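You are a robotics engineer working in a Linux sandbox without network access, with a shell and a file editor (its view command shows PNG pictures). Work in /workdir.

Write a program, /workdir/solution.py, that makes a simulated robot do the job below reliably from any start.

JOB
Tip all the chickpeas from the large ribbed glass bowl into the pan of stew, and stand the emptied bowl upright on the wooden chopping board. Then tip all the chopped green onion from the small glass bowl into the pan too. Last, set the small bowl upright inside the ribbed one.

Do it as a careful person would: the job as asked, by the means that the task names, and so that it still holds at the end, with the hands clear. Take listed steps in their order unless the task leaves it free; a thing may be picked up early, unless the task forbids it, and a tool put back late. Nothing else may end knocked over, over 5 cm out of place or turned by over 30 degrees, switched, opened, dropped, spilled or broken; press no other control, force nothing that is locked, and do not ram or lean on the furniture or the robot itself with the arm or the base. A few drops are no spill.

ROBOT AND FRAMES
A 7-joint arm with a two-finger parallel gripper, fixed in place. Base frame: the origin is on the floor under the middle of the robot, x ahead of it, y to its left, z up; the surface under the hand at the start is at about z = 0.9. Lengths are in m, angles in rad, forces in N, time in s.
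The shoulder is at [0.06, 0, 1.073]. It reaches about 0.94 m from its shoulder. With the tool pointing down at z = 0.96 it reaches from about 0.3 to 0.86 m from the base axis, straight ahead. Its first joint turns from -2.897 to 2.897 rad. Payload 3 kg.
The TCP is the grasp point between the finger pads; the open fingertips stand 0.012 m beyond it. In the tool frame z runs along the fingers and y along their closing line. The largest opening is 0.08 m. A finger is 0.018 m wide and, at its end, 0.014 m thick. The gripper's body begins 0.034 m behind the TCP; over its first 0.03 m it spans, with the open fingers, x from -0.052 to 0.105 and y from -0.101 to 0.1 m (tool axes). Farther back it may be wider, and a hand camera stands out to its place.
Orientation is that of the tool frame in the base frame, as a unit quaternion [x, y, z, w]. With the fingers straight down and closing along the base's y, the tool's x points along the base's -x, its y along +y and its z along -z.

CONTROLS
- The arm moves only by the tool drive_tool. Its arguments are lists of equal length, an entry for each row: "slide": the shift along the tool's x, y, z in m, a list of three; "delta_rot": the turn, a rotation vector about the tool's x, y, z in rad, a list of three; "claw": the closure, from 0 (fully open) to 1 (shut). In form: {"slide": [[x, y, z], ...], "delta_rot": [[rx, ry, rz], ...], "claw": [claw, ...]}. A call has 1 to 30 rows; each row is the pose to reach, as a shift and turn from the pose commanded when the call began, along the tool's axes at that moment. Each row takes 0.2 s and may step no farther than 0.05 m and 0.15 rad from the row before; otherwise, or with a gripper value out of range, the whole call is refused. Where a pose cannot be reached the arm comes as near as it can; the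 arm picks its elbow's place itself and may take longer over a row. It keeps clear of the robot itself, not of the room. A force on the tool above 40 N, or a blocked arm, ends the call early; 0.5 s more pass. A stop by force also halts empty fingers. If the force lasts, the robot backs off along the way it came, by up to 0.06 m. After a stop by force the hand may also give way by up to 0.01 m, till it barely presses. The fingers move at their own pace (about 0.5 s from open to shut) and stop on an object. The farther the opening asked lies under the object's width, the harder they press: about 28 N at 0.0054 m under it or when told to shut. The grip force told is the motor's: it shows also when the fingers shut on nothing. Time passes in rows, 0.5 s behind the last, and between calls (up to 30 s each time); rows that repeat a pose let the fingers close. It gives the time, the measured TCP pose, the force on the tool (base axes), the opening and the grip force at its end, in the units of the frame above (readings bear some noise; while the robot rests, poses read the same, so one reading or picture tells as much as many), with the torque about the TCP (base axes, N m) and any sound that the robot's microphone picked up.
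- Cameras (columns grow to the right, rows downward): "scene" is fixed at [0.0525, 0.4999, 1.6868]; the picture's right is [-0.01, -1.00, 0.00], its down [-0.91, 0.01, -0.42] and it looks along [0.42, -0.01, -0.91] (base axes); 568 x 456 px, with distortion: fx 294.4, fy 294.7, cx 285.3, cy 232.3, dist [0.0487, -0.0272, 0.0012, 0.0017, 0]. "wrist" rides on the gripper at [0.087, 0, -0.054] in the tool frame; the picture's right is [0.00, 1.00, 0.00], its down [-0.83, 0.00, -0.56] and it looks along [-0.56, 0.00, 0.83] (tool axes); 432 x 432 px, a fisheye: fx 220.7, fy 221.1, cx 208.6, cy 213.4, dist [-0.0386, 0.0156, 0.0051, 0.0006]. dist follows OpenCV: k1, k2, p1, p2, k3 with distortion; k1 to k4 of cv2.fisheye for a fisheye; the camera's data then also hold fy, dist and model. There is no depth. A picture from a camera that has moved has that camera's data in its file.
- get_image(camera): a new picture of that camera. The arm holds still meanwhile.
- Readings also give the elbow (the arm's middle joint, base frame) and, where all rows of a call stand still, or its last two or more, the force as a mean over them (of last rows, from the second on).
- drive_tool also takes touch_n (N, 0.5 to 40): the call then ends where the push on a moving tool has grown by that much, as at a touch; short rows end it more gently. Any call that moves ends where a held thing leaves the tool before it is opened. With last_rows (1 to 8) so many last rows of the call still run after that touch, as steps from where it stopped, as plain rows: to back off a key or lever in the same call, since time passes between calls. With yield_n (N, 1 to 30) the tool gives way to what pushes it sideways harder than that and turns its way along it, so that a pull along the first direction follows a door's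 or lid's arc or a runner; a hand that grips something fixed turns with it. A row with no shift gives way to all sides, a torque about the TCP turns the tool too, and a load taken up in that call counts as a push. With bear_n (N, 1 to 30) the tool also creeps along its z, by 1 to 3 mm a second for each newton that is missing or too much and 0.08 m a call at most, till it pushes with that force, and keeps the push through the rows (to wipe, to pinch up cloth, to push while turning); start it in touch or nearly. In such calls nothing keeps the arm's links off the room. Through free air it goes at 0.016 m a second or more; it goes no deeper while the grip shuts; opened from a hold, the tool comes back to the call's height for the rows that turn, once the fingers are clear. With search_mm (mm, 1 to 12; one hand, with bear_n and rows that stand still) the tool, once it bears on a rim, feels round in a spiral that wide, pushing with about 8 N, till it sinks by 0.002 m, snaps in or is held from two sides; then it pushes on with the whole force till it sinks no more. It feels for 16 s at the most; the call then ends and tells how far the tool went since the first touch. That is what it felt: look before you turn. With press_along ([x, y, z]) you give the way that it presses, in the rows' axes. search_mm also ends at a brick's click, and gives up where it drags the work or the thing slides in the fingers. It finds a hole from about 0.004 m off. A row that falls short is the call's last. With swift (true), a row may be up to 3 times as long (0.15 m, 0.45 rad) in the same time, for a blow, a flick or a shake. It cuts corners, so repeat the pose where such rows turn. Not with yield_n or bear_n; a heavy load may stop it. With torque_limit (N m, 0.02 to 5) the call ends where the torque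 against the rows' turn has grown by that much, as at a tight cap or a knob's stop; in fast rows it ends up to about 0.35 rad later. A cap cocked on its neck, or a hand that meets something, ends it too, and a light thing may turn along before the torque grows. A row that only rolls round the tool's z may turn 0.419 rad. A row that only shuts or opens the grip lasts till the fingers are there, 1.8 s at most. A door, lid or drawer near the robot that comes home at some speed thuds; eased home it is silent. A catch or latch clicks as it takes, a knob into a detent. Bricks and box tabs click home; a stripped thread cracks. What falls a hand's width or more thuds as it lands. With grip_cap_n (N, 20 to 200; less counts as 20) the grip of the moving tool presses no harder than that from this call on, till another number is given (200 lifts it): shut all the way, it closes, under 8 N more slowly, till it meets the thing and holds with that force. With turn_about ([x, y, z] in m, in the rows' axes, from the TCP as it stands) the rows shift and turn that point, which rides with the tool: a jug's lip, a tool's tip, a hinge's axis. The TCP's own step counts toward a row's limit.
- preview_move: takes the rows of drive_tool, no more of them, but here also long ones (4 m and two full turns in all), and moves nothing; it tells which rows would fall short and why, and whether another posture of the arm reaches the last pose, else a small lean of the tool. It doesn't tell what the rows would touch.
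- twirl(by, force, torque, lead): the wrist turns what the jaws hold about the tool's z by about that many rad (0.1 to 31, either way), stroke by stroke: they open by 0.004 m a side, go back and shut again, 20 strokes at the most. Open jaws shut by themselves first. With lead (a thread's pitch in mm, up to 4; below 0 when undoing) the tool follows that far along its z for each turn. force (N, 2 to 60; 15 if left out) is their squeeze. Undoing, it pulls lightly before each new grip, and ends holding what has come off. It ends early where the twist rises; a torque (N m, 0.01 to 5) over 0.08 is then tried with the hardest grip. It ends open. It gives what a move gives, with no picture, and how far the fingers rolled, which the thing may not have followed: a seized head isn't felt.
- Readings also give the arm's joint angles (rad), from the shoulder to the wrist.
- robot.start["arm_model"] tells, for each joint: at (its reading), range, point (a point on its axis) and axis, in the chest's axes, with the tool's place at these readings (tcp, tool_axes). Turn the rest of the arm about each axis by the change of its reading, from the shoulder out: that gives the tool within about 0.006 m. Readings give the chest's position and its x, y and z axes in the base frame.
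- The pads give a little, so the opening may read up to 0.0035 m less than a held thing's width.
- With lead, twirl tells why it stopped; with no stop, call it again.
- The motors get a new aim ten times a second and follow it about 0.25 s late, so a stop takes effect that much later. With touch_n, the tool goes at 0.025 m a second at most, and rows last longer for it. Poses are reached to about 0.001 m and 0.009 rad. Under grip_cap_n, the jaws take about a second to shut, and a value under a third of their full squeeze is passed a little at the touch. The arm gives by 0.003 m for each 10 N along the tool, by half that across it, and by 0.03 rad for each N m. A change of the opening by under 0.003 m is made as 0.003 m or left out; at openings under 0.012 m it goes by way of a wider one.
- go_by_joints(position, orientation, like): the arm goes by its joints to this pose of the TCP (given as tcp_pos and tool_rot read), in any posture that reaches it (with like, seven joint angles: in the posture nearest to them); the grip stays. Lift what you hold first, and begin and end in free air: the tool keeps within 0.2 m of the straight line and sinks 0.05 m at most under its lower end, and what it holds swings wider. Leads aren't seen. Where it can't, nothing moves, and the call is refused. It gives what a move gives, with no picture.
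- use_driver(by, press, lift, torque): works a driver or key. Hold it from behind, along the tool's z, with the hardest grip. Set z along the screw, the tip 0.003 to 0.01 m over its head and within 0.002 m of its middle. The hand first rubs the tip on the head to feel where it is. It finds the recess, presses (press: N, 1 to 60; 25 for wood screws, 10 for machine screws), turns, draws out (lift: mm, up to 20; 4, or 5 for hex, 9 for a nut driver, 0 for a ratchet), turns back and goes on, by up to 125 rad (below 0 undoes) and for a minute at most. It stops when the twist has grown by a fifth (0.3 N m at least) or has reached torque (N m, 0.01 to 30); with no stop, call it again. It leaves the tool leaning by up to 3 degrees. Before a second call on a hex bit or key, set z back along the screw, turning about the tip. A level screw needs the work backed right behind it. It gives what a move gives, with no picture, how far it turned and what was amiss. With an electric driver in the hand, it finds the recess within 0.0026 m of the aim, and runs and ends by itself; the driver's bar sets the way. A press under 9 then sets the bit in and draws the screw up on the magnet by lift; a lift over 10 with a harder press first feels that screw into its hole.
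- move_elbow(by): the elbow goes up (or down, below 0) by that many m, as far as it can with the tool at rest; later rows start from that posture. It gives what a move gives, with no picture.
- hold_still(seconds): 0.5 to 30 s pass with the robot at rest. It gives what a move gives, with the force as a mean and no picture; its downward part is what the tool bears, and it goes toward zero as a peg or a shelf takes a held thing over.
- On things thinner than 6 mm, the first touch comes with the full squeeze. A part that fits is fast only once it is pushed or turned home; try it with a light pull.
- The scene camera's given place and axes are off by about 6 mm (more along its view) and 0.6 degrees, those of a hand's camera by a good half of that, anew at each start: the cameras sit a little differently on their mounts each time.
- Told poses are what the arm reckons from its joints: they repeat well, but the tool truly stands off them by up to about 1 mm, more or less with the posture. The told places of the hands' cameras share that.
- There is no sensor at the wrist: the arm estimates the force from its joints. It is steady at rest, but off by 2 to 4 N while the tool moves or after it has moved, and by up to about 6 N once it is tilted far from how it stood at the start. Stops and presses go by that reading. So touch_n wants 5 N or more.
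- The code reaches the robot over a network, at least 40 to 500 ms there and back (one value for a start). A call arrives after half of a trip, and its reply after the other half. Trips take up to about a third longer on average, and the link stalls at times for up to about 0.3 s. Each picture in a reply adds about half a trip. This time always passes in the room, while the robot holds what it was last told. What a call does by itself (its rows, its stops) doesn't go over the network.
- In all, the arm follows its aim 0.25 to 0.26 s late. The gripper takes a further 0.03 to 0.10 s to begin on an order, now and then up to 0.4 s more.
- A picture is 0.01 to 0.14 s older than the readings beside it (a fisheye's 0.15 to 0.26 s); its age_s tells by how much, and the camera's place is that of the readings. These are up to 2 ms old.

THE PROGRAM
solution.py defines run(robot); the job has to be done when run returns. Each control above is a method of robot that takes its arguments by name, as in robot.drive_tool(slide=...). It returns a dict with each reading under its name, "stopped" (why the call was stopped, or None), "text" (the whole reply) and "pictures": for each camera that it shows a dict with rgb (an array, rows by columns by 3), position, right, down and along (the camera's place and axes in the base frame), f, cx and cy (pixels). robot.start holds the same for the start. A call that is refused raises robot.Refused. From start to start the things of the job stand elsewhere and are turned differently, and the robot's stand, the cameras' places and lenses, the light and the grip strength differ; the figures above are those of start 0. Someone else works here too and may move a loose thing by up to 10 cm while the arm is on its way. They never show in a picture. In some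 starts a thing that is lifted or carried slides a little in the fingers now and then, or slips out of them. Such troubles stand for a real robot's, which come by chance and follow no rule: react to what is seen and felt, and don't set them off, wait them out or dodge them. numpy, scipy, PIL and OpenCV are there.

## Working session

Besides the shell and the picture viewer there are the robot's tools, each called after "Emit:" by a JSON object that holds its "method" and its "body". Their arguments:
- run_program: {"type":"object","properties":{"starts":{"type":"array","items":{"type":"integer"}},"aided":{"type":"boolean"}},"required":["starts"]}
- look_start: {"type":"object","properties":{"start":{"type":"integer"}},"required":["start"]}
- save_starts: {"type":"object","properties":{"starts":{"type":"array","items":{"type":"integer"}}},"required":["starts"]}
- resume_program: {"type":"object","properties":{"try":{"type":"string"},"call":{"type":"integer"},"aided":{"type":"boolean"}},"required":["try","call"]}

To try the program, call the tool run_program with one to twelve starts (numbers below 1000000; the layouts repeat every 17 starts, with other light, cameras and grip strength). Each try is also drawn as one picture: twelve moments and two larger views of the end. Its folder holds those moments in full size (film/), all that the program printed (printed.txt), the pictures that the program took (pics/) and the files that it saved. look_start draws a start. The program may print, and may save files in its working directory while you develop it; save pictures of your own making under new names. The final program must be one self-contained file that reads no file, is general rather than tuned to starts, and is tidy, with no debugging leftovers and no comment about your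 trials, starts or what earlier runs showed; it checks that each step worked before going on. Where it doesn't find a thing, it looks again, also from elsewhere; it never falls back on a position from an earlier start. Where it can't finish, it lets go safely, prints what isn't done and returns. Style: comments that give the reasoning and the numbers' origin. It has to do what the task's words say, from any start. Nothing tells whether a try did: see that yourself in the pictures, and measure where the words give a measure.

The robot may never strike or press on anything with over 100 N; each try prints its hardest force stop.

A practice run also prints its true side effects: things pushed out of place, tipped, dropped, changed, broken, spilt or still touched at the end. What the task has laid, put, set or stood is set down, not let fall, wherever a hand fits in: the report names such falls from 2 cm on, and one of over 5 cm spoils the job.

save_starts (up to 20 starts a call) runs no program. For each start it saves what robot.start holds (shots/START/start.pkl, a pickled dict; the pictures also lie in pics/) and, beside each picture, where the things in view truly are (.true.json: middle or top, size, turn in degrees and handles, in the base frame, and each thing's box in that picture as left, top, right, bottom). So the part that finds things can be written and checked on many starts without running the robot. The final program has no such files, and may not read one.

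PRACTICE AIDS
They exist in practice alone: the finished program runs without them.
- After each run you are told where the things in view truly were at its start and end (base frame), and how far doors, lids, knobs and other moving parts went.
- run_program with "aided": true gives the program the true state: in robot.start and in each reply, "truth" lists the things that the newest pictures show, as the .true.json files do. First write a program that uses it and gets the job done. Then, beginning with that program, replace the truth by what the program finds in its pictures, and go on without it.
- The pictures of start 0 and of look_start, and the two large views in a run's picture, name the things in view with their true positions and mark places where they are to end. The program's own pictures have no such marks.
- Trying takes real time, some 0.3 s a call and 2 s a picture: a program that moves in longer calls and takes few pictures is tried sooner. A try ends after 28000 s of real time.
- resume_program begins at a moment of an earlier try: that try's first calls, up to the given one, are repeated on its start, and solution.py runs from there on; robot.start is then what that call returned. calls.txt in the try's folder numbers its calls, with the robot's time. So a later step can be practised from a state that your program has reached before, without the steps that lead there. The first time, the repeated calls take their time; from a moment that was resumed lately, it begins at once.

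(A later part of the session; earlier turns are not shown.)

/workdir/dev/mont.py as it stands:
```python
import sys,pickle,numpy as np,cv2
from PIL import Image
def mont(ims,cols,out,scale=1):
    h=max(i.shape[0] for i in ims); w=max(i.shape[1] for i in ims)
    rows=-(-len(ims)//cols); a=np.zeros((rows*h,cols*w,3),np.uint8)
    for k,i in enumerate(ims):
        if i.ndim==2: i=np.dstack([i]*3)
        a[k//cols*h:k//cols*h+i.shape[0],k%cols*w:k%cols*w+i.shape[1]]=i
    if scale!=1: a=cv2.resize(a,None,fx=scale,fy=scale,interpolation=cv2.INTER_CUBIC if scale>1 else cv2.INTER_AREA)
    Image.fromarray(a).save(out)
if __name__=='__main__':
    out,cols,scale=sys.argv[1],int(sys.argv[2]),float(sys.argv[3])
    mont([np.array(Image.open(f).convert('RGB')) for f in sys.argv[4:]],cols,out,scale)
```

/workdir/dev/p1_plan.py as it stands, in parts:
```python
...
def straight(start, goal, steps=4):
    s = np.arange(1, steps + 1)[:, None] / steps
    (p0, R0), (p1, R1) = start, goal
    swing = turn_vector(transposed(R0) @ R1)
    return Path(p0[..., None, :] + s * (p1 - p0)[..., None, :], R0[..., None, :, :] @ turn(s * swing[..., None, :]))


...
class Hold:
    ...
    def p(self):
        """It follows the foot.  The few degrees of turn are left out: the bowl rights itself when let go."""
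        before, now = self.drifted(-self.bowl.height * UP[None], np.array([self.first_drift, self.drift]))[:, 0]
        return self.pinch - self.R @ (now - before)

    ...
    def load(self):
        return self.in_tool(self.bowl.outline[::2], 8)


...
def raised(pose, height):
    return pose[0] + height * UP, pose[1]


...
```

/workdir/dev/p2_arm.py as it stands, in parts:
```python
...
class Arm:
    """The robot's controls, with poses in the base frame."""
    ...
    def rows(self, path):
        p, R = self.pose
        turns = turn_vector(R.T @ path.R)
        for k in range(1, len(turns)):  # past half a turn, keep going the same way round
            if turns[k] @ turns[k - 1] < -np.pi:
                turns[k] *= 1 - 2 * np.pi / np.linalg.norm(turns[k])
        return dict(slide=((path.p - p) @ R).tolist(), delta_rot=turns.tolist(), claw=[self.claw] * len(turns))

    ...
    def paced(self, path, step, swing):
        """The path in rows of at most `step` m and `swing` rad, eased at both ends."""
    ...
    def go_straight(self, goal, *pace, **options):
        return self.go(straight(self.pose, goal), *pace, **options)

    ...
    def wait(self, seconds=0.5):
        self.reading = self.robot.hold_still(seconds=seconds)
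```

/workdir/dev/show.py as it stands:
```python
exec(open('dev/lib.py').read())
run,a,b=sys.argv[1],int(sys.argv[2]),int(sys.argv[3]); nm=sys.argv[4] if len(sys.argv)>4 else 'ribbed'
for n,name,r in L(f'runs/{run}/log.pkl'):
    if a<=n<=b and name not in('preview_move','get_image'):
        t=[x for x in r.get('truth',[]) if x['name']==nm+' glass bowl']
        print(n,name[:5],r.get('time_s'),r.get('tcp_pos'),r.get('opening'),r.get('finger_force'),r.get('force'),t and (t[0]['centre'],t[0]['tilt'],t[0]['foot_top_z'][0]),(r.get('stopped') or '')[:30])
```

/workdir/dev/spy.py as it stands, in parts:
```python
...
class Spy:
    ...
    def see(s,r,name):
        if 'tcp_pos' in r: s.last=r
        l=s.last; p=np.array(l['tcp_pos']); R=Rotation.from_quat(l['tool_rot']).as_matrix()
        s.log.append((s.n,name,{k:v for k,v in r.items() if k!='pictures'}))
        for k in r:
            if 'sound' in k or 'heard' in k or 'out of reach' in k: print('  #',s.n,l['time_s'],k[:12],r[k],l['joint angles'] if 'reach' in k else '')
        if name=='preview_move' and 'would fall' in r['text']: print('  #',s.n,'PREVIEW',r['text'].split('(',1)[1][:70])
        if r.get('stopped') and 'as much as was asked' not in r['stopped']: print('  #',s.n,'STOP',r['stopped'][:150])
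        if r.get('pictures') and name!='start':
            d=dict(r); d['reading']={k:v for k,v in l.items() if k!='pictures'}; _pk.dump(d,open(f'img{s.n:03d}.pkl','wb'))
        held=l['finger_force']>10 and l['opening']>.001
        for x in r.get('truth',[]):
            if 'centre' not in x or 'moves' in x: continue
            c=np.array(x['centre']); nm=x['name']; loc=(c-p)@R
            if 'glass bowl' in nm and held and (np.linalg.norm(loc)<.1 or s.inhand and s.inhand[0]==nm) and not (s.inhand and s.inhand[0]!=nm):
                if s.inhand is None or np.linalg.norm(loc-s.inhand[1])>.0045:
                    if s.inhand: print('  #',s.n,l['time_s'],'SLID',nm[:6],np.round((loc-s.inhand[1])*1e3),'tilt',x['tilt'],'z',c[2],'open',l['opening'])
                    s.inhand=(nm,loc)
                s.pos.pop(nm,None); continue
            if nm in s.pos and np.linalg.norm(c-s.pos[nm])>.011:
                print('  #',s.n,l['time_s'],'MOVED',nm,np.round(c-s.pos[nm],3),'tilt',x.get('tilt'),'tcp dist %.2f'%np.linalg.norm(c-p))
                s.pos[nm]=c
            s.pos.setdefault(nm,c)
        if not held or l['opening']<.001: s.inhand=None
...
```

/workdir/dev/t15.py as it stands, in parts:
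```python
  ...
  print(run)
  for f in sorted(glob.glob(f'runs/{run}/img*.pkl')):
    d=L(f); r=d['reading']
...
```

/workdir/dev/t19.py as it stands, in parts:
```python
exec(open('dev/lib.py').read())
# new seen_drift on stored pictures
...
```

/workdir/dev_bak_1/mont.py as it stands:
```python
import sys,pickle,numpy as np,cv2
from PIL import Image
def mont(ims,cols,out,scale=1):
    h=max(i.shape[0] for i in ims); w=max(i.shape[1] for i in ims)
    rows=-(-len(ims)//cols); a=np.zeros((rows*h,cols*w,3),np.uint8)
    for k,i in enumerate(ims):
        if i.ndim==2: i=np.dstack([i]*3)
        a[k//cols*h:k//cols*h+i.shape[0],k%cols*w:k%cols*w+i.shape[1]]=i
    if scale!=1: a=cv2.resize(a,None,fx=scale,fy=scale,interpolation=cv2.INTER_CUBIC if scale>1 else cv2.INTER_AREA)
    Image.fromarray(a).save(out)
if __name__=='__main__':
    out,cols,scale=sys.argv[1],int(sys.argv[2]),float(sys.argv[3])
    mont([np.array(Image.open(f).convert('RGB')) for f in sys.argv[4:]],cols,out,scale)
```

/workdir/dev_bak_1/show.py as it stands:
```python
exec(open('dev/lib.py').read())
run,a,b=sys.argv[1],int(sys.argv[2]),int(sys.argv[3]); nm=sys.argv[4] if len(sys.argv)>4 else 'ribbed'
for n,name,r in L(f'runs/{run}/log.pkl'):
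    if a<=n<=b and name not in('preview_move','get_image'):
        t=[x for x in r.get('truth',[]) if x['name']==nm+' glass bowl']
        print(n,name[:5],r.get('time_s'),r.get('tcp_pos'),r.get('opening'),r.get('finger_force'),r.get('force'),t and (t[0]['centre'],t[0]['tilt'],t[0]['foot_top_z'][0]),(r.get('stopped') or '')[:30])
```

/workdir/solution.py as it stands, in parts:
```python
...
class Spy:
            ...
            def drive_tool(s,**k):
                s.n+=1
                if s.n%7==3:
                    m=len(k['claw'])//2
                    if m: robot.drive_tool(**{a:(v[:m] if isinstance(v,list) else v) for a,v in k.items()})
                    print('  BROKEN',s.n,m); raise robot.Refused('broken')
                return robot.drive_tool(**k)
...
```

View /workdir/runs/015_start20/film.png

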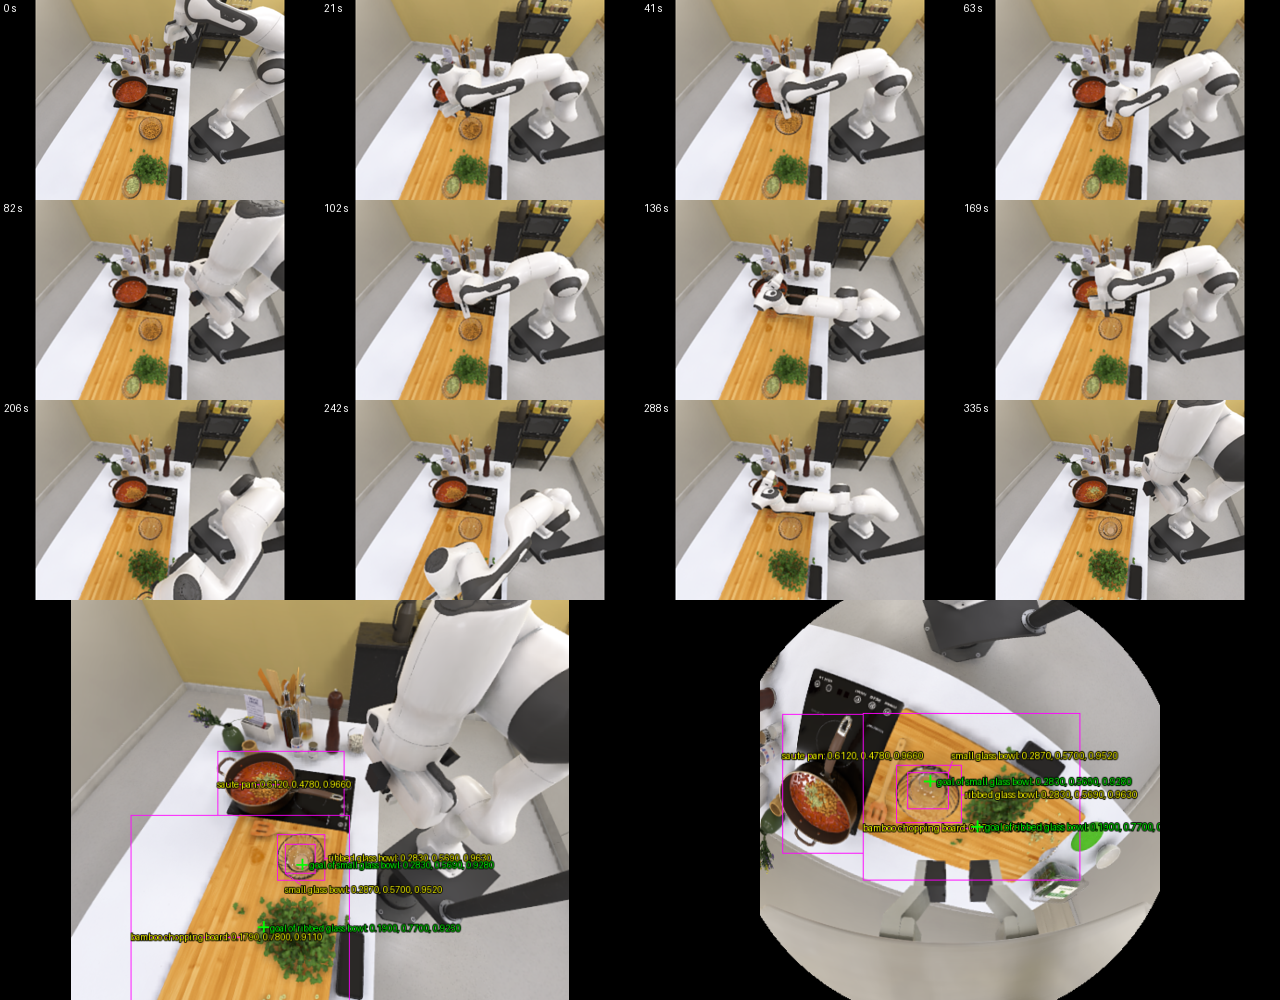

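```bash
cd /workdir; ls runs/015_start20/ runs/015_start20/film; python dev/show.py 015_start20 84 165 small | cut -c1-170; python - <<'EOF'
import pickle
L=pickle.load(open('/workdir/runs/015_start20/log.pkl','rb'))
print([x for x in L[-1][2]['truth']][:30].__repr__()[:2500])
EOF
```

```text
runs/015_start20/:
calls.txt
film
film.png
img003.pkl
img006.pkl
img010.pkl
img014.pkl
img018.pkl
img022.pkl
img025.pkl
img029.pkl
img040.pkl
img043.pkl
img047.pkl
img051.pkl
img055.pkl
img059.pkl
img062.pkl
img066.pkl
img073.pkl
img083.pkl
img087.pkl
img091.pkl
img095.pkl
img099.pkl
img102.pkl
img114.pkl
img117.pkl
img121.pkl
img125.pkl
img129.pkl
img133.pkl
img136.pkl
img141.pkl
img148.pkl
img152.pkl
img161.pkl
log.pkl
pics
printed.txt
solution.py

runs/015_start20/film:
00_0s.png
01_21s.png
02_41s.png
03_63s.png
04_82s.png
05_102s.png
06_136s.png
07_169s.png
08_206s.png
09_242s.png
10_288s.png
11_335s.png
85 drive 174.9 [0.1466, 0.8291, 1.0935] 0.0297 0.0 [0.4, 0.4, -0.4] ([0.082, 0.815, 0.946], 0, 0.922) 
86 hold_ 176.3 [0.1463, 0.8291, 1.0933] 0.0297 0.1 [0.5, -0.2, -0.6] ([0.082, 0.815, 0.946], 0, 0.922) 
89 drive 178.9 [0.1483, 0.8275, 1.0917] 0.0297 0.1 [0.5, 0.0, -0.6] ([0.082, 0.815, 0.946], 0, 0.922) 
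90 hold_ 180.3 [0.1482, 0.8276, 1.0917] 0.0297 0.2 [0.5, 0.1, -0.6] ([0.082, 0.815, 0.946], 0, 0.922) 
93 drive 185.7 [0.1498, 0.774, 1.0471] 0.0258 0.0 [-0.8, 0.0, -0.5] ([0.082, 0.815, 0.946], 0, 0.922) 
94 hold_ 187.0 [0.1498, 0.7741, 1.0469] 0.0258 0.0 [-0.7, 0.0, -0.5] ([0.082, 0.815, 0.946], 0, 0.922) 
96 drive 192.7 [0.1222, 0.7896, 0.9618] 0.0258 0.0 [0.6, -0.3, -0.4] ([0.082, 0.815, 0.946], 0, 0.922) 
97 drive 194.0 [0.123, 0.7898, 0.9625] 0.0039 38.3 [0.1, 0.9, -0.1] ([0.081, 0.814, 0.946], 0, 0.922) 
98 hold_ 195.3 [0.123, 0.7897, 0.9624] 0.0039 38.0 [0.1, 0.9, -0.1] ([0.081, 0.814, 0.946], 0, 0.922) 
100 drive 199.1 [0.1223, 0.7895, 1.0892] 0.0035 37.9 [-0.3, 0.5, -2.3] ([0.078, 0.815, 1.063], 0, 1.039) 
101 hold_ 200.4 [0.1224, 0.7896, 1.0893] 0.0035 38.1 [-0.2, 0.5, -2.2] ([0.078, 0.815, 1.063], 0, 1.039) 
104 drive 205.7 [-0.0197, 0.7172, 1.1013] 0.0035 37.9 [1.0, -1.0, -2.4] ([-0.021, 0.768, 1.075], 0, 1.051) 
105 drive 211.7 [-0.02, 0.7168, 0.9858] 0.0035 38.2 [1.7, -0.4, -1.9] ([-0.021, 0.767, 0.96], 1, 0.935) 
106 drive 215.6 [-0.0205, 0.7166, 0.9713] 0.0035 38.3 [0.9, -0.9, -1.7] ([-0.021, 0.767, 0.946], 0, 0.922) stopped in row 15: the force o
107 drive 216.9 [-0.0205, 0.7167, 0.9712] 0.0265 0.0 [1.5, -0.6, -2.0] ([-0.021, 0.767, 0.946], 0, 0.922) 
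108 drive 218.9 [-0.0202, 0.6757, 1.0837] 0.0265 0.0 [0.1, 0.7, -1.4] ([-0.021, 0.767, 0.946], 0, 0.922) 
109 drive 220.6 [-0.0202, 0.6757, 1.1003] 0.0265 0.0 [1.7, -0.4, -2.2] ([-0.021, 0.767, 0.946], 0, 0.922) 
110 drive 222.1 [-0.0202, 0.6756, 1.0999] 0.0798 0.0 [1.6, -0.5, -2.2] ([-0.021, 0.767, 0.946], 0, 0.922) 
111 drive 225.7 [-0.0051, 0.5467, 1.3605] 0.0798 0.0 [1.1, 1.2, -1.5] ([-0.021, 0.767, 0.946], 0, 0.922) 
112 go_by 229.0 [0.3805, 0.2711, 1.3598] 0.0798 0.1 [0.1, 0.0, -0.9] ([-0.021, 0.767, 0.946], 0, 0.922) 
113 hold_ 230.4 [0.3805, 0.2714, 1.3597] 0.0798 0.0 [0.1, 0.1, -1.0] ([-0.021, 0.767, 0.946], 0, 0.922) 
115 go_by 233.3 [0.1321, 0.414, 1.3599] 0.0798 0.0 [1.0, 0.8, -0.1] ([-0.021, 0.767, 0.946], 0, 0.922) 
116 hold_ 234.7 [0.1327, 0.4135, 1.3598] 0.0798 0.0 [0.8, 0.7, -0.5] ([-0.021, 0.767, 0.946], 0, 0.922) 
119 drive 240.5 [0.0394, 0.7858, 1.0888] 0.0798 0.1 [-0.4, 1.4, -0.6] ([-0.021, 0.767, 0.946], 0, 0.922) 
120 hold_ 241.9 [0.0395, 0.7855, 1.0885] 0.0798 0.0 [-0.4, 1.9, -0.5] ([-0.021, 0.767, 0.946], 0, 0.922) 
123 drive 244.9 [0.0424, 0.7694, 1.0874] 0.0798 0.1 [0.4, 0.4, -0.9] ([-0.021, 0.767, 0.946], 0, 0.922) 
124 hold_ 246.2 [0.0424, 0.7695, 1.0881] 0.0798 0.1 [0.2, 0.6, -0.6] ([-0.021, 0.767, 0.946], 0, 0.922) 
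127 drive 250.3 [-0.0022, 0.6936, 1.0459] 0.0265 0.1 [1.9, -1.1, -0.8] ([-0.021, 0.767, 0.946], 0, 0.922) 
128 hold_ 251.7 [-0.0024, 0.6935, 1.0458] 0.0265 0.1 [1.6, -1.2, -0.6] ([-0.021, 0.767, 0.946], 0, 0.922) 
130 drive 257.2 [-0.0094, 0.7235, 0.9624] 0.0265 0.1 [1.1, 0.8, -0.9] ([-0.021, 0.767, 0.946], 0, 0.922) 
131 drive 258.5 [-0.0092, 0.7235, 0.9625] 0.0041 37.7 [1.3, 1.2, -1.2] ([-0.022, 0.769, 0.946], 0, 0.922) 
132 hold_ 259.8 [-0.0093, 0.7235, 0.9625] 0.0041 38.0 [1.4, 1.4, -1.2] ([-0.022, 0.769, 0.946], 0, 0.922) 
134 drive 263.6 [-0.01, 0.7239, 1.0892] 0.0041 38.1 [0.8, 0.0, -3.3] ([-0.023, 0.769, 1.072], 1, 1.048) 
135 hold_ 265.0 [-0.0102, 0.7238, 1.0895] 0.0041 37.5 [0.9, 0.1, -3.1] ([-0.023, 0.769, 1.073], 1, 1.048) 
138 drive 273.2 [0.6383, 0.5079, 1.0874] 0.0037 38.0 [1.1, -1.0, -2.6] ([0.624, 0.554, 1.071], 3, 1.043) 
139 drive 275.3 [0.7181, 0.4135, 1.0905] 0.0037 37.9 [-0.2, -0.7, -1.7] ([0.704, 0.459, 1.073], 4, 1.045) 
140 hold_ 276.6 [0.718, 0.4136, 1.0906] 0.0037 38.2 [-0.2, -0.7, -1.7] ([0.704, 0.459, 1.073], 4, 1.045) 
142 drive 280.9 [0.7131, 0.4188, 1.0796] 0.0037 37.8 [2.0, -0.2, -1.5] ([0.714, 0.445, 1.036], 43, 0.968) 
143 drive 287.8 [0.662, 0.4856, 1.1104] 0.0037 38.3 [1.1, -1.6, -3.0] ([0.691, 0.475, 1.07], 101, 0.993) 
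144 drive 290.8 [0.6432, 0.5099, 1.1523] 0.0037 37.8 [1.8, -3.5, -3.4] ([0.68, 0.49, 1.123], 121, 1.048) 
145 hold_ 292.7 [0.6434, 0.5097, 1.1523] 0.0037 37.9 [1.9, -3.5, -3.5] ([0.68, 0.49, 1.123], 121, 1.048) 
146 drive 297.9 [0.7175, 0.4138, 1.0894] 0.0037 37.9 [1.5, 0.1, -2.6] ([0.703, 0.46, 1.072], 4, 1.045) 
147 hold_ 299.3 [0.7176, 0.4135, 1.0899] 0.0037 38.5 [1.4, 0.2, -2.7] ([0.703, 0.46, 1.073], 3, 1.045) 
150 drive 305.3 [0.3191, 0.5596, 1.1109] 0.0037 37.9 [0.3, -0.2, -1.4] ([0.277, 0.569, 1.084], 13, 1.047) 
151 hold_ 306.7 [0.3191, 0.5595, 1.1107] 0.0037 37.7 [0.5, -0.7, -1.8] ([0.277, 0.569, 1.084], 13, 1.046) 
153 drive 313.7 [0.3218, 0.5628, 0.9934] 0.0037 38.5 [0.7, -0.7, -1.8] ([0.28, 0.572, 0.966], 14, 0.928) 
154 drive 317.0 [0.322, 0.5628, 0.9827] 0.0037 37.6 [0.4, -0.1, 0.8] ([0.279, 0.572, 0.956], 13, 0.919) stopped in row 12: the force o
155 drive 318.6 [0.3219, 0.5628, 0.9827] 0.0126 0.8 [0.6, -0.2, -0.4] ([0.281, 0.572, 0.955], 9, 0.922) 
156 drive 321.1 [0.3219, 0.5629, 1.0076] 0.0126 0.0 [0.8, 0.9, -1.2] ([0.287, 0.57, 0.952], 0, 0.928) 
157 drive 323.0 [0.322, 0.5631, 1.1106] 0.0126 0.2 [0.9, 0.5, -0.6] ([0.287, 0.57, 0.952], 0, 0.928) 
159 drive 326.7 [0.2305, 0.6216, 1.1318] 0.0126 0.1 [0.6, -0.4, 0.2] ([0.287, 0.57, 0.952], 0, 0.928) 
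160 hold_ 328.1 [0.2305, 0.6215, 1.132] 0.0126 0.1 [0.6, -0.5, 0.2] ([0.287, 0.57, 0.952], 0, 0.928) 
162 drive 331.8 [0.2052, 0.5294, 1.3599] 0.0126 0.0 [0.9, -0.5, -1.9] ([0.287, 0.57, 0.952], 0, 0.928) 
163 go_by 334.4 [0.171, 0.4049, 1.3598] 0.0126 0.1 [0.6, 0.0, -1.4] ([0.287, 0.57, 0.952], 0, 0.928) 
[{'name': 'ribbed glass bowl', 'centre': [0.283, 0.569, 0.963], 'size': [0.159, 0.157, 0.081], 'yaw': -95.0, 'tilt': 0, 'foot_top_z': [0.922, 1.003]}, {'name': 'saute pan', 'centre': [0.612, 0.478, 0.966], 'size': [0.582, 0.296, 0.123], 'yaw': -147.0, 'tilt': 0, 'foot_top_z': [0.904, 1.027], 'handles': [[0.467, 0.382, 1.005]]}, {'name': 'bamboo chopping board', 'centre': [0.179, 0.78, 0.911], 'size': [0.751, 0.457, 0.022], 'yaw': -45.0, 'tilt': 0, 'foot_top_z': [0.9, 0.922]}, {'name': 'small glass bowl', 'centre': [0.287, 0.57, 0.952], 'size': [0.105, 0.103, 0.047], 'yaw': -43.0, 'tilt': 0, 'foot_top_z': [0.928, 0.975]}, {'name': 'chickpea bowl', 'top': [0.283, 0.569, 0.928], 'size': [0.061, 0.061], 'yaw': -95.0}]
```

```bash
cd /workdir; cat dev/ms.py; python dev/ms.py /tmp/m.png 3 1.0 runs/015_start20/img{006,073,083,117,148,161}.pkl
```

```text
import sys,glob; sys.path.insert(0,'dev')
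from mont import *
# usage: ms.py out cols scale files(pkl)
ims=[]
for f in sys.argv[4:]:
    d=pickle.load(open(f,'rb')); p=d['pictures']; im=list(p.values())[0]['rgb'].copy()
    cv2.putText(im,f.split('/')[-1][:-4],(5,425),0,.6,(255,255,0),2); ims.append(im)
mont(ims,int(sys.argv[2]),sys.argv[1],float(sys.argv[3]))
```

View /tmp/m.png

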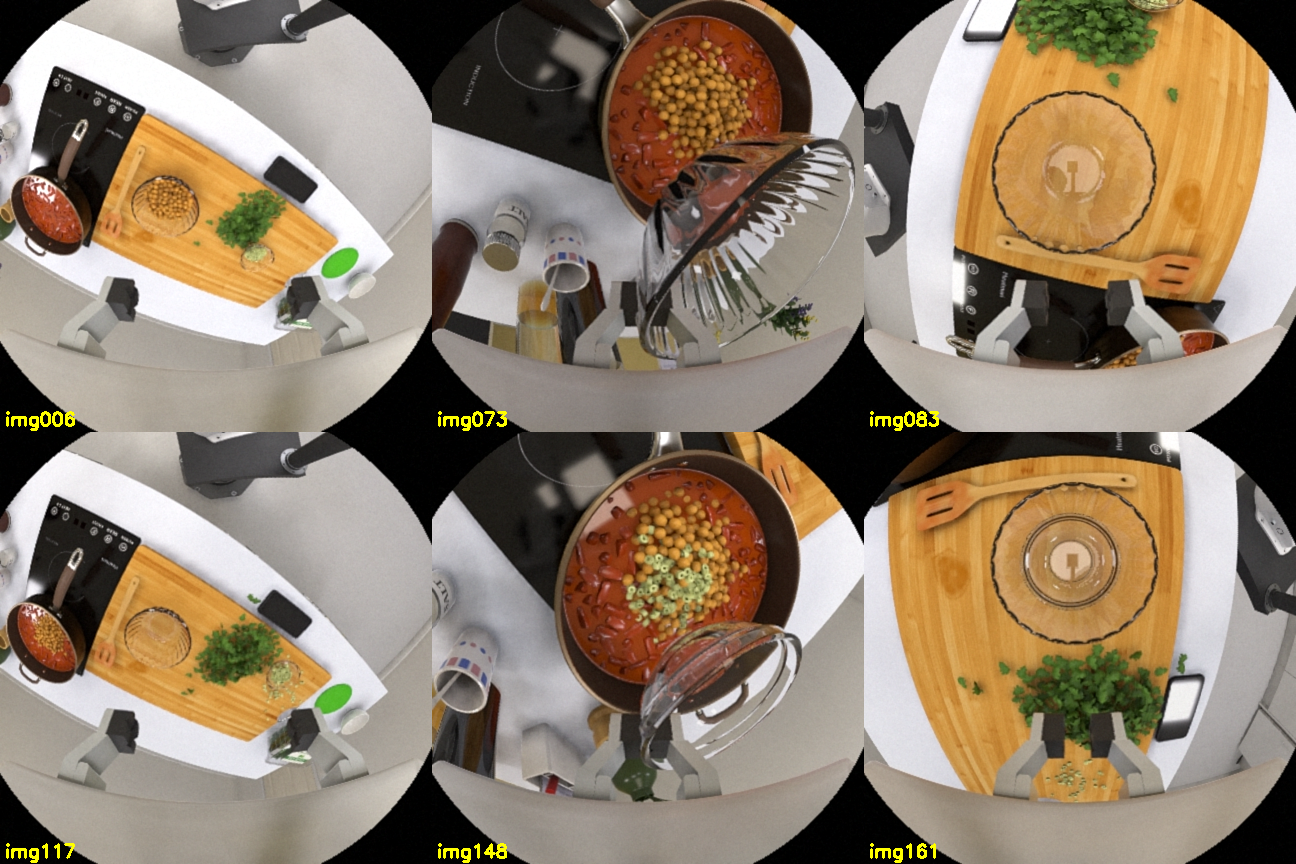

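```bash
cd /workdir; python dev/ms.py /tmp/m.png 3 1.0 runs/015_start20/img{091,095,099,102,121,136}.pkl
```

```text
(no output)
```

View /tmp/m.png

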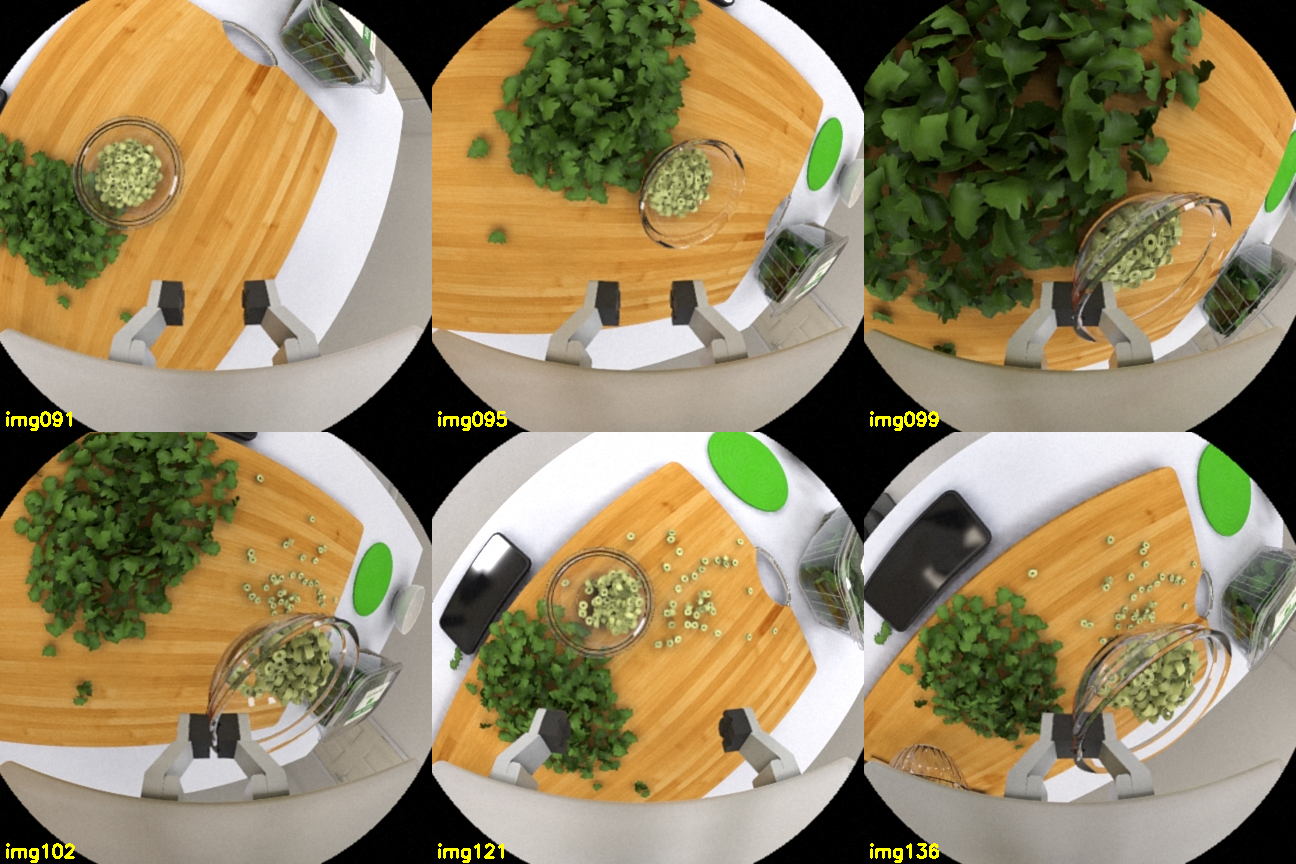

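```bash
cd /workdir; cat > dev/t20.py <<'EOF'
exec(open('dev/lib.py').read())
ims=[]
for run in sys.argv[1:]:
  prev=None; n=0
  fs=sorted(glob.glob(f'runs/{run}/img*.pkl'))
  for i,f in enumerate(fs):
    d=L(f); r=d['reading']
    if r['finger_force']>10 and r['opening']>.001 and r['tcp_pos'][2]<.97 and prev is None:
        for g in (fs[i-1],fs[i+1]):
            im=L(g)['pictures']['wrist']['rgb'][:330,30:400].copy(); cv2.putText(im,run[4:]+' '+g[-7:-4],(5,320),0,.7,(255,255,0),2); ims.append(im)
        break
mont(ims,6,'/tmp/m.png',.7)
EOF
python dev/t20.py 014_start21 014_start12 014_start14 014_start15 014_start25 015_start26 015_start28 015_start23 014_start11 014_start16 014_start18 014_start7; sed -n 95,104p runs/015_start20/calls.txt
```

```text
95 187.4 s get_image
96 192.7 s drive_tool
97 194.0 s drive_tool
98 195.3 s hold_still
99 195.7 s get_image
100 199.1 s drive_tool
101 200.4 s hold_still
102 200.8 s get_image
103 201.6 s preview_move
104 205.7 s drive_tool
```

View /tmp/m.png

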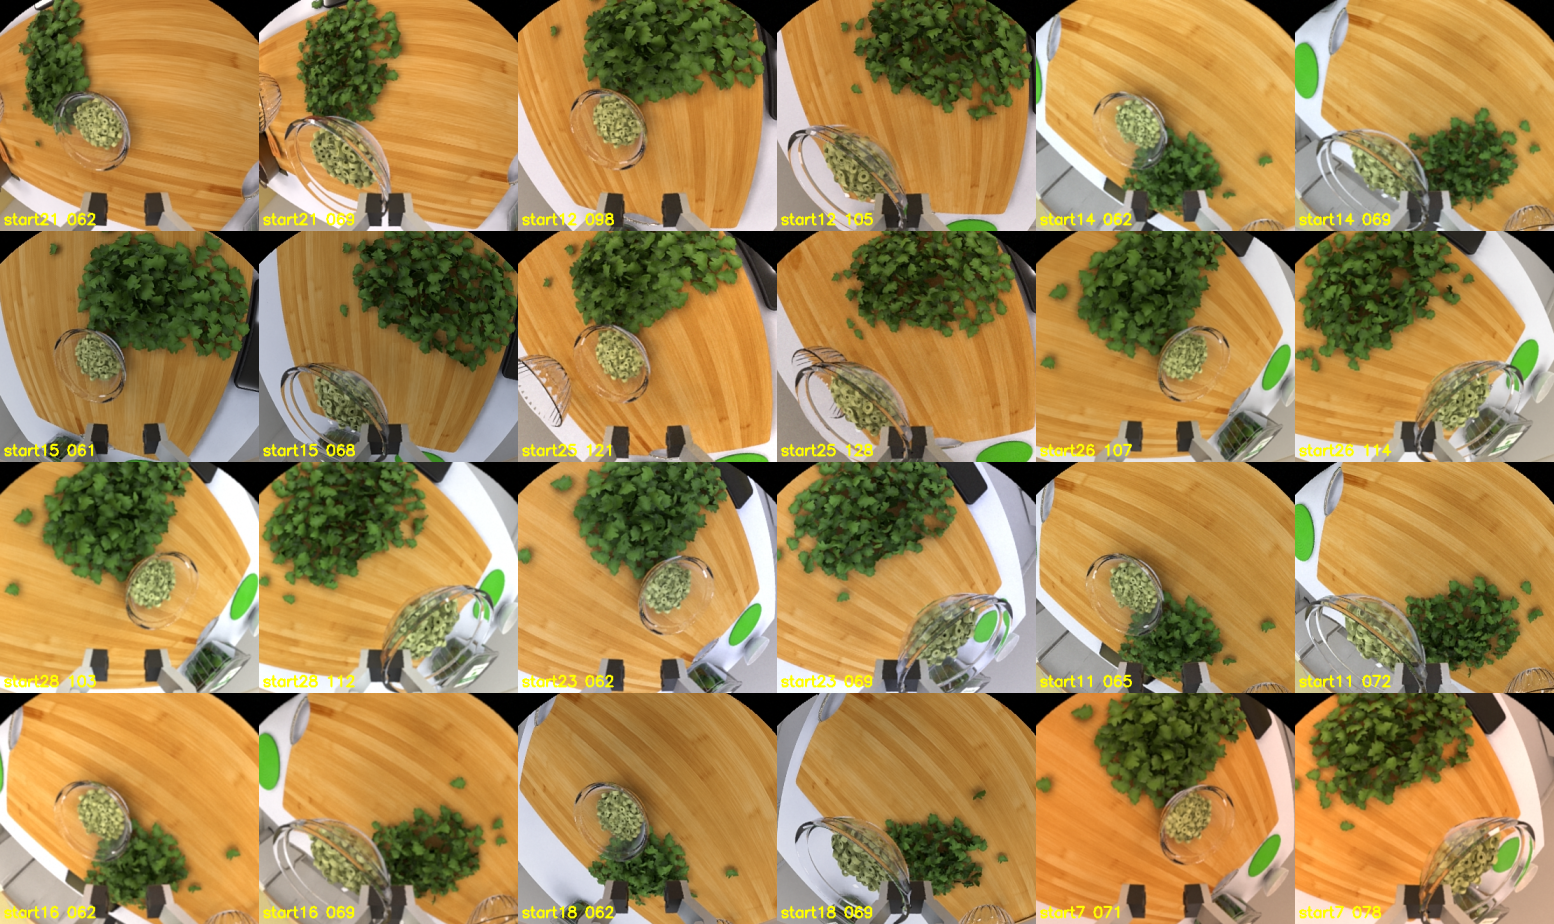

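```bash
cd /workdir; cat > dev/e8.py <<'EOF'

import pickle
def run(robot):
    arm=Arm.__new__(Arm); arm.robot=robot; arm.reading=robot.start; arm.claw=1.0
    arm.wait(0.5) if 'tcp_pos' not in robot.start else None
    p0=arm.pose
    def rep(tag):
        d=robot.get_image(camera='wrist'); pickle.dump(d,open(f'img_{tag}.pkl','wb'))
        t=[x for x in d['truth'] if x['name']=='small glass bowl'][0]; p,R=arm.pose
        print(tag,arm.reading['time_s'],arm.reading['tcp_pos'],arm.reading['opening'],arm.reading['finger_force'],arm.reading['force'],np.round(((t['centre']-p)@R)*1e3),t['tilt'])
    for k,h in enumerate((.005,.01,.02,.03,.045,.06,.08,.1,.128)):
        arm.go_straight(raised(p0,h),.015); rep(k)
EOF
cat dev/p0_head.py dev/p1_plan.py dev/p2_arm.py dev/e8.py > solution.py
```

```text
(no output)
```

Emit:
{"method": "resume_program", "body": {"try": "015_start20", "call": 98, "aided": true}}

```text
start 20: the program ran to its end; ended at 215 s after 18 calls; force stops 0; side effects: onion bowl is still touched; picture: runs/016_start20/film.png
truly, at the start (base frame, m): ribbed glass bowl middle [0.281, 0.567, 0.963], turned -35.0 degrees; saute pan middle [0.612, 0.478, 0.966], turned -146.0 degrees; bamboo chopping board middle [0.179, 0.78, 0.911], turned -45.0 degrees; small glass bowl middle [0.082, 0.815, 0.946], turned -45.0 degrees; chickpea bowl top [0.281, 0.567, 0.928], turned -35.0 degrees; pepper mill head middle [0.711, 0.114, 1.177], turned to -0.0 degrees (shut 0.0, open 360.0); balsamic vinegar bottle stopper middle [0.863, 0.261, 1.193], turned -45.0 degrees; olive oil bottle stopper middle [0.876, 0.17, 1.193], turned -45.0 degrees; pepper mill middle [0.711, 0.114, 1.025], turned -45.0 degrees; lid middle [0.714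, 0.231, 0.986], turned -165.0 degrees; plus key middle [0.498, 0.184, 0.904], slid to -0.0 (shut 0.0, open 0.002); minus key middle [0.467, 0.215, 0.904], slid to -0.0 (shut 0.0, open 0.002)
truly, at the end (base frame, m): ribbed glass bowl middle [0.282, 0.569, 0.963], turned -95.0 degrees; saute pan middle [0.612, 0.478, 0.966], turned -147.0 degrees; bamboo chopping board middle [0.179, 0.78, 0.911], turned -45.0 degrees; small glass bowl middle [0.08, 0.815, 1.071], turned -42.0 degrees; chickpea bowl top [0.282, 0.569, 0.928], turned -95.0 degrees; phone middle [-0.042, 0.605, 0.905], turned -43.0 degrees; slotted wooden spatula middle [0.41, 0.543, 0.929], turned 48.0 degrees
truly, parts that move: pepper mill head turns from 0 (shut) to 360 (open) degrees: -0 at the start, -0 to -0 on the way, -0 at the end; plus key slides from 0 (shut) to 2 (open) mm: -0 at the start, -0 to -0 on the way, -0 at the end; minus key slides from 0 (shut) to 2 (open) mm: -0 at the start, -0 to -0 on the way, -0 at the end; hob power key slides from 0 (shut) to 2 (open) mm: -0 at the start, -0 to -0 on the way, -0 at the end; rear zone key slides from 0 (shut) to 2 (open) mm: -0 at the start, -0 to -0 on the way, -0 at the end; front zone key slides from 0 (shut) to 2 (open) mm: -0 at the start, -0 to -0 on the way, -0 at the end
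0 196.8 [0.1231, 0.7896, 0.9664] 0.0039 37.9 [-0.1, -0.6, -1.9] [-0. 39. 33.] 1
1 198.8 [0.1223, 0.7901, 0.973] 0.0039 37.4 [0.2, -0.4, -1.8] [ 0. 39. 32.] 1
2 200.8 [0.123, 0.7898, 0.9821] 0.0039 37.9 [1.0, 0.0, -2.9] [ 1. 40. 35.] 1
3 202.9 [0.1233, 0.7904, 0.9926] 0.0039 38.5 [0.2, 0.0, -3.9] [ 1. 39. 35.] 1
4 204.9 [0.122, 0.7902, 1.0062] 0.0039 38.1 [-0.2, 0.7, -2.9] [-0. 39. 35.] 1
5 207.2 [0.1226, 0.7902, 1.0227] 0.0039 37.8 [-0.9, 0.8, -2.2] [ 1. 39. 35.] 1
6 209.4 [0.1239, 0.7901, 1.0428] 0.0039 37.9 [-0.1, 0.7, -2.7] [ 1. 39. 35.] 1
7 211.6 [0.1222, 0.7898, 1.0617] 0.0039 38.2 [0.4, 0.8, -1.6] [ 0. 39. 34.] 1
8 213.8 [0.1227, 0.7908, 1.0898] 0.0039 38.2 [-0.5, 0.5, -3.1] [ 1. 40. 35.] 1
```

```bash
cd /workdir; python - <<'EOF'
s=open('dev/e8.py').read()
s=s[:s.index("    for k,h in")]+"    arm.go_straight(raised(p0,.128),.015); rep(0)\n"
open('dev/e9.py','w').write(s)
EOF
cat dev/p0_head.py dev/p1_plan.py dev/p2_arm.py dev/e9.py > solution.py
```

```text
(no output)
```

Emit:
{"method": "resume_program", "body": {"try": "015_start20", "call": 98, "aided": true}}

```text
start 20: the program ran to its end; ended at 199 s after 2 calls; force stops 0; side effects: spilled 10 ml or g; onion bowl is still touched; something was spilt; picture: runs/017_start20/film.png
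truly, at the start (base frame, m): ribbed glass bowl middle [0.281, 0.567, 0.963], turned -35.0 degrees; saute pan middle [0.612, 0.478, 0.966], turned -146.0 degrees; bamboo chopping board middle [0.179, 0.78, 0.911], turned -45.0 degrees; small glass bowl middle [0.082, 0.815, 0.946], turned -45.0 degrees; chickpea bowl top [0.281, 0.567, 0.928], turned -35.0 degrees; pepper mill head middle [0.711, 0.114, 1.177], turned to -0.0 degrees (shut 0.0, open 360.0); balsamic vinegar bottle stopper middle [0.863, 0.261, 1.193], turned -45.0 degrees; olive oil bottle stopper middle [0.876, 0.17, 1.193], turned -45.0 degrees; pepper mill middle [0.711, 0.114, 1.025], turned -45.0 degrees; lid middle [0.714, 0.231, 0.986], turned -165.0 degrees; plus key middle [0.498, 0.184, 0.904], slid to -0.0 (shut 0.0, open 0.002); minus key middle [0.467, 0.215, 0.904], slid to -0.0 (shut 0.0, open 0.002)
truly, at the end (base frame, m): ribbed glass bowl middle [0.282, 0.569, 0.963], turned -95.0 degrees; saute pan middle [0.612, 0.478, 0.966], turned -147.0 degrees; bamboo chopping board middle [0.179, 0.78, 0.911], turned -45.0 degrees; small glass bowl middle [0.077, 0.815, 1.061], turned -40.0 degrees; chickpea bowl top [0.282, 0.569, 0.928], turned -95.0 degrees; phone middle [-0.042, 0.605, 0.905], turned -43.0 degrees; slotted wooden spatula middle [0.41, 0.543, 0.929], turned 48.0 degrees
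truly, parts that move: pepper mill head turns from 0 (shut) to 360 (open) degrees: -0 at the start, -0 to -0 on the way, -0 at the end; plus key slides from 0 (shut) to 2 (open) mm: -0 at the start, -0 to -0 on the way, -0 at the end; minus key slides from 0 (shut) to 2 (open) mm: -0 at the start, -0 to -0 on the way, -0 at the end
0 198.4 [0.1223, 0.7896, 1.0897] 0.0032 37.9 [-0.5, -0.5, -2.0] [ 1. 39. 45.] 1
```

```bash
cd /workdir; python - <<'EOF'
s=open('dev/e8.py').read()
s=s[:s.index("    for k,h in")]+"""    rows=arm.paced(straight(p0,raised(p0,.128)),.015,.11); print(rows.p[:,2]-p0[0][2])
    arm.reading=robot.drive_tool(**arm.rows(rows[:3])); rep(0)
    arm.go_straight(raised(p0,.128),.015); rep(1)
"""
open('dev/e9.py','w').write(s)
EOF
cat dev/p0_head.py dev/p1_plan.py dev/p2_arm.py dev/e9.py > solution.py
```

```text
(no output)
```

Emit:
{"method": "resume_program", "body": {"try": "015_start20", "call": 98, "aided": true}}

```text
start 20: the program ran to its end; ended at 201 s after 4 calls; force stops 0; side effects: spilled 6 ml or g; onion bowl is still touched; something was spilt; picture: runs/018_start20/film.png
truly, at the start (base frame, m): ribbed glass bowl middle [0.281, 0.567, 0.963], turned -35.0 degrees; saute pan middle [0.612, 0.478, 0.966], turned -146.0 degrees; bamboo chopping board middle [0.179, 0.78, 0.911], turned -45.0 degrees; small glass bowl middle [0.082, 0.815, 0.946], turned -45.0 degrees; chickpea bowl top [0.281, 0.567, 0.928], turned -35.0 degrees; pepper mill head middle [0.711, 0.114, 1.177], turned to -0.0 degrees (shut 0.0, open 360.0); balsamic vinegar bottle stopper middle [0.863, 0.261, 1.193], turned -45.0 degrees; olive oil bottle stopper middle [0.876, 0.17, 1.193], turned -45.0 degrees; pepper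 mill middle [0.711, 0.114, 1.025], turned -45.0 degrees; lid middle [0.714, 0.231, 0.986], turned -165.0 degrees; plus key middle [0.498, 0.184, 0.904], slid to -0.0 (shut 0.0, open 0.002); minus key middle [0.467, 0.215, 0.904], slid to -0.0 (shut 0.0, open 0.002)
truly, at the end (base frame, m): ribbed glass bowl middle [0.282, 0.569, 0.963], turned -95.0 degrees; saute pan middle [0.612, 0.478, 0.966], turned -147.0 degrees; bamboo chopping board middle [0.179, 0.78, 0.911], turned -45.0 degrees; small glass bowl middle [0.079, 0.814, 1.068], turned -42.0 degrees; chickpea bowl top [0.282, 0.569, 0.928], turned -95.0 degrees; phone middle [-0.042, 0.605, 0.905], turned -43.0 degrees; slotted wooden spatula middle [0.41, 0.543, 0.929], turned 48.0 degrees
truly, parts that move: pepper mill head turns from 0 (shut) to 360 (open) degrees: -0 at the start, -0 to -0 on the way, -0 at the end; plus key slides from 0 (shut) to 2 (open) mm: -0 at the start, -0 to -0 on the way, -0 at the end; minus key slides from 0 (shut) to 2 (open) mm: -0 at the start, -0 to -0 on the way, -0 at the end
[0.00474074 0.01422222 0.02844444 0.04266667 0.05688889 0.07111111
 0.08533333 0.09955556 0.11377778 0.12325926 0.128     ]
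0 196.8 [0.1228, 0.7898, 0.9909] 0.0039 37.6 [0.3, 0.0, -1.6] [ 2. 39. 37.] 2
1 200.0 [0.1229, 0.79, 1.0895] 0.0037 38.0 [0.9, -0.1, -3.2] [ 1. 40. 37.] 2
```

```bash
cd /workdir; python dev/ms.py /tmp/m.png 4 .9 runs/015_start20/img099.pkl runs/016_start20/img_{0,1,2,3,8}.pkl runs/018_start20/img_{0,1}.pkl
```

```text
(no output)
```

View /tmp/m.png

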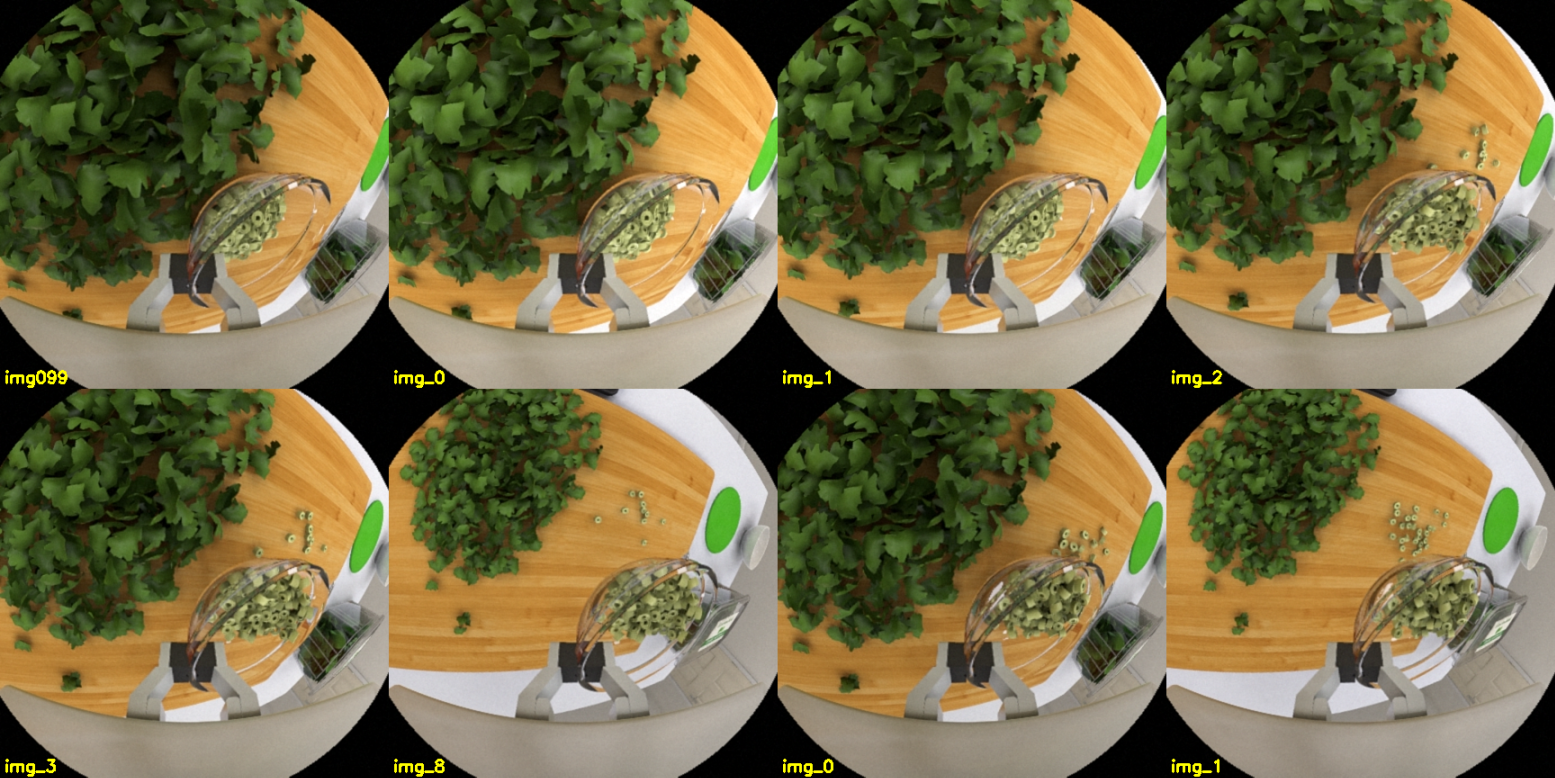

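```bash
cd /workdir; python - <<'EOF'
s=open('dev/e8.py').read()
s=s[:s.index("    for k,h in")]+"""    arm.go_straight(raised(p0,.007),.003); rep(0)
    arm.wait(6); rep(1)
    for k,h in enumerate((.009,.011,.013,.015,.017,.019,.021,.025,.03,.04)):
        arm.go_straight(raised(p0,h),.001); rep(k+2)
"""
s=s.replace("t['tilt'])","t['tilt'],t['yaw'],arm.reading['moment'],[v for k,v in arm.reading.items() if 'sound' in k])")
open('dev/e9.py','w').write(s)
EOF
cat dev/p0_head.py dev/p1_plan.py dev/p2_arm.py dev/e9.py > solution.py
```

```text
(no output)
```

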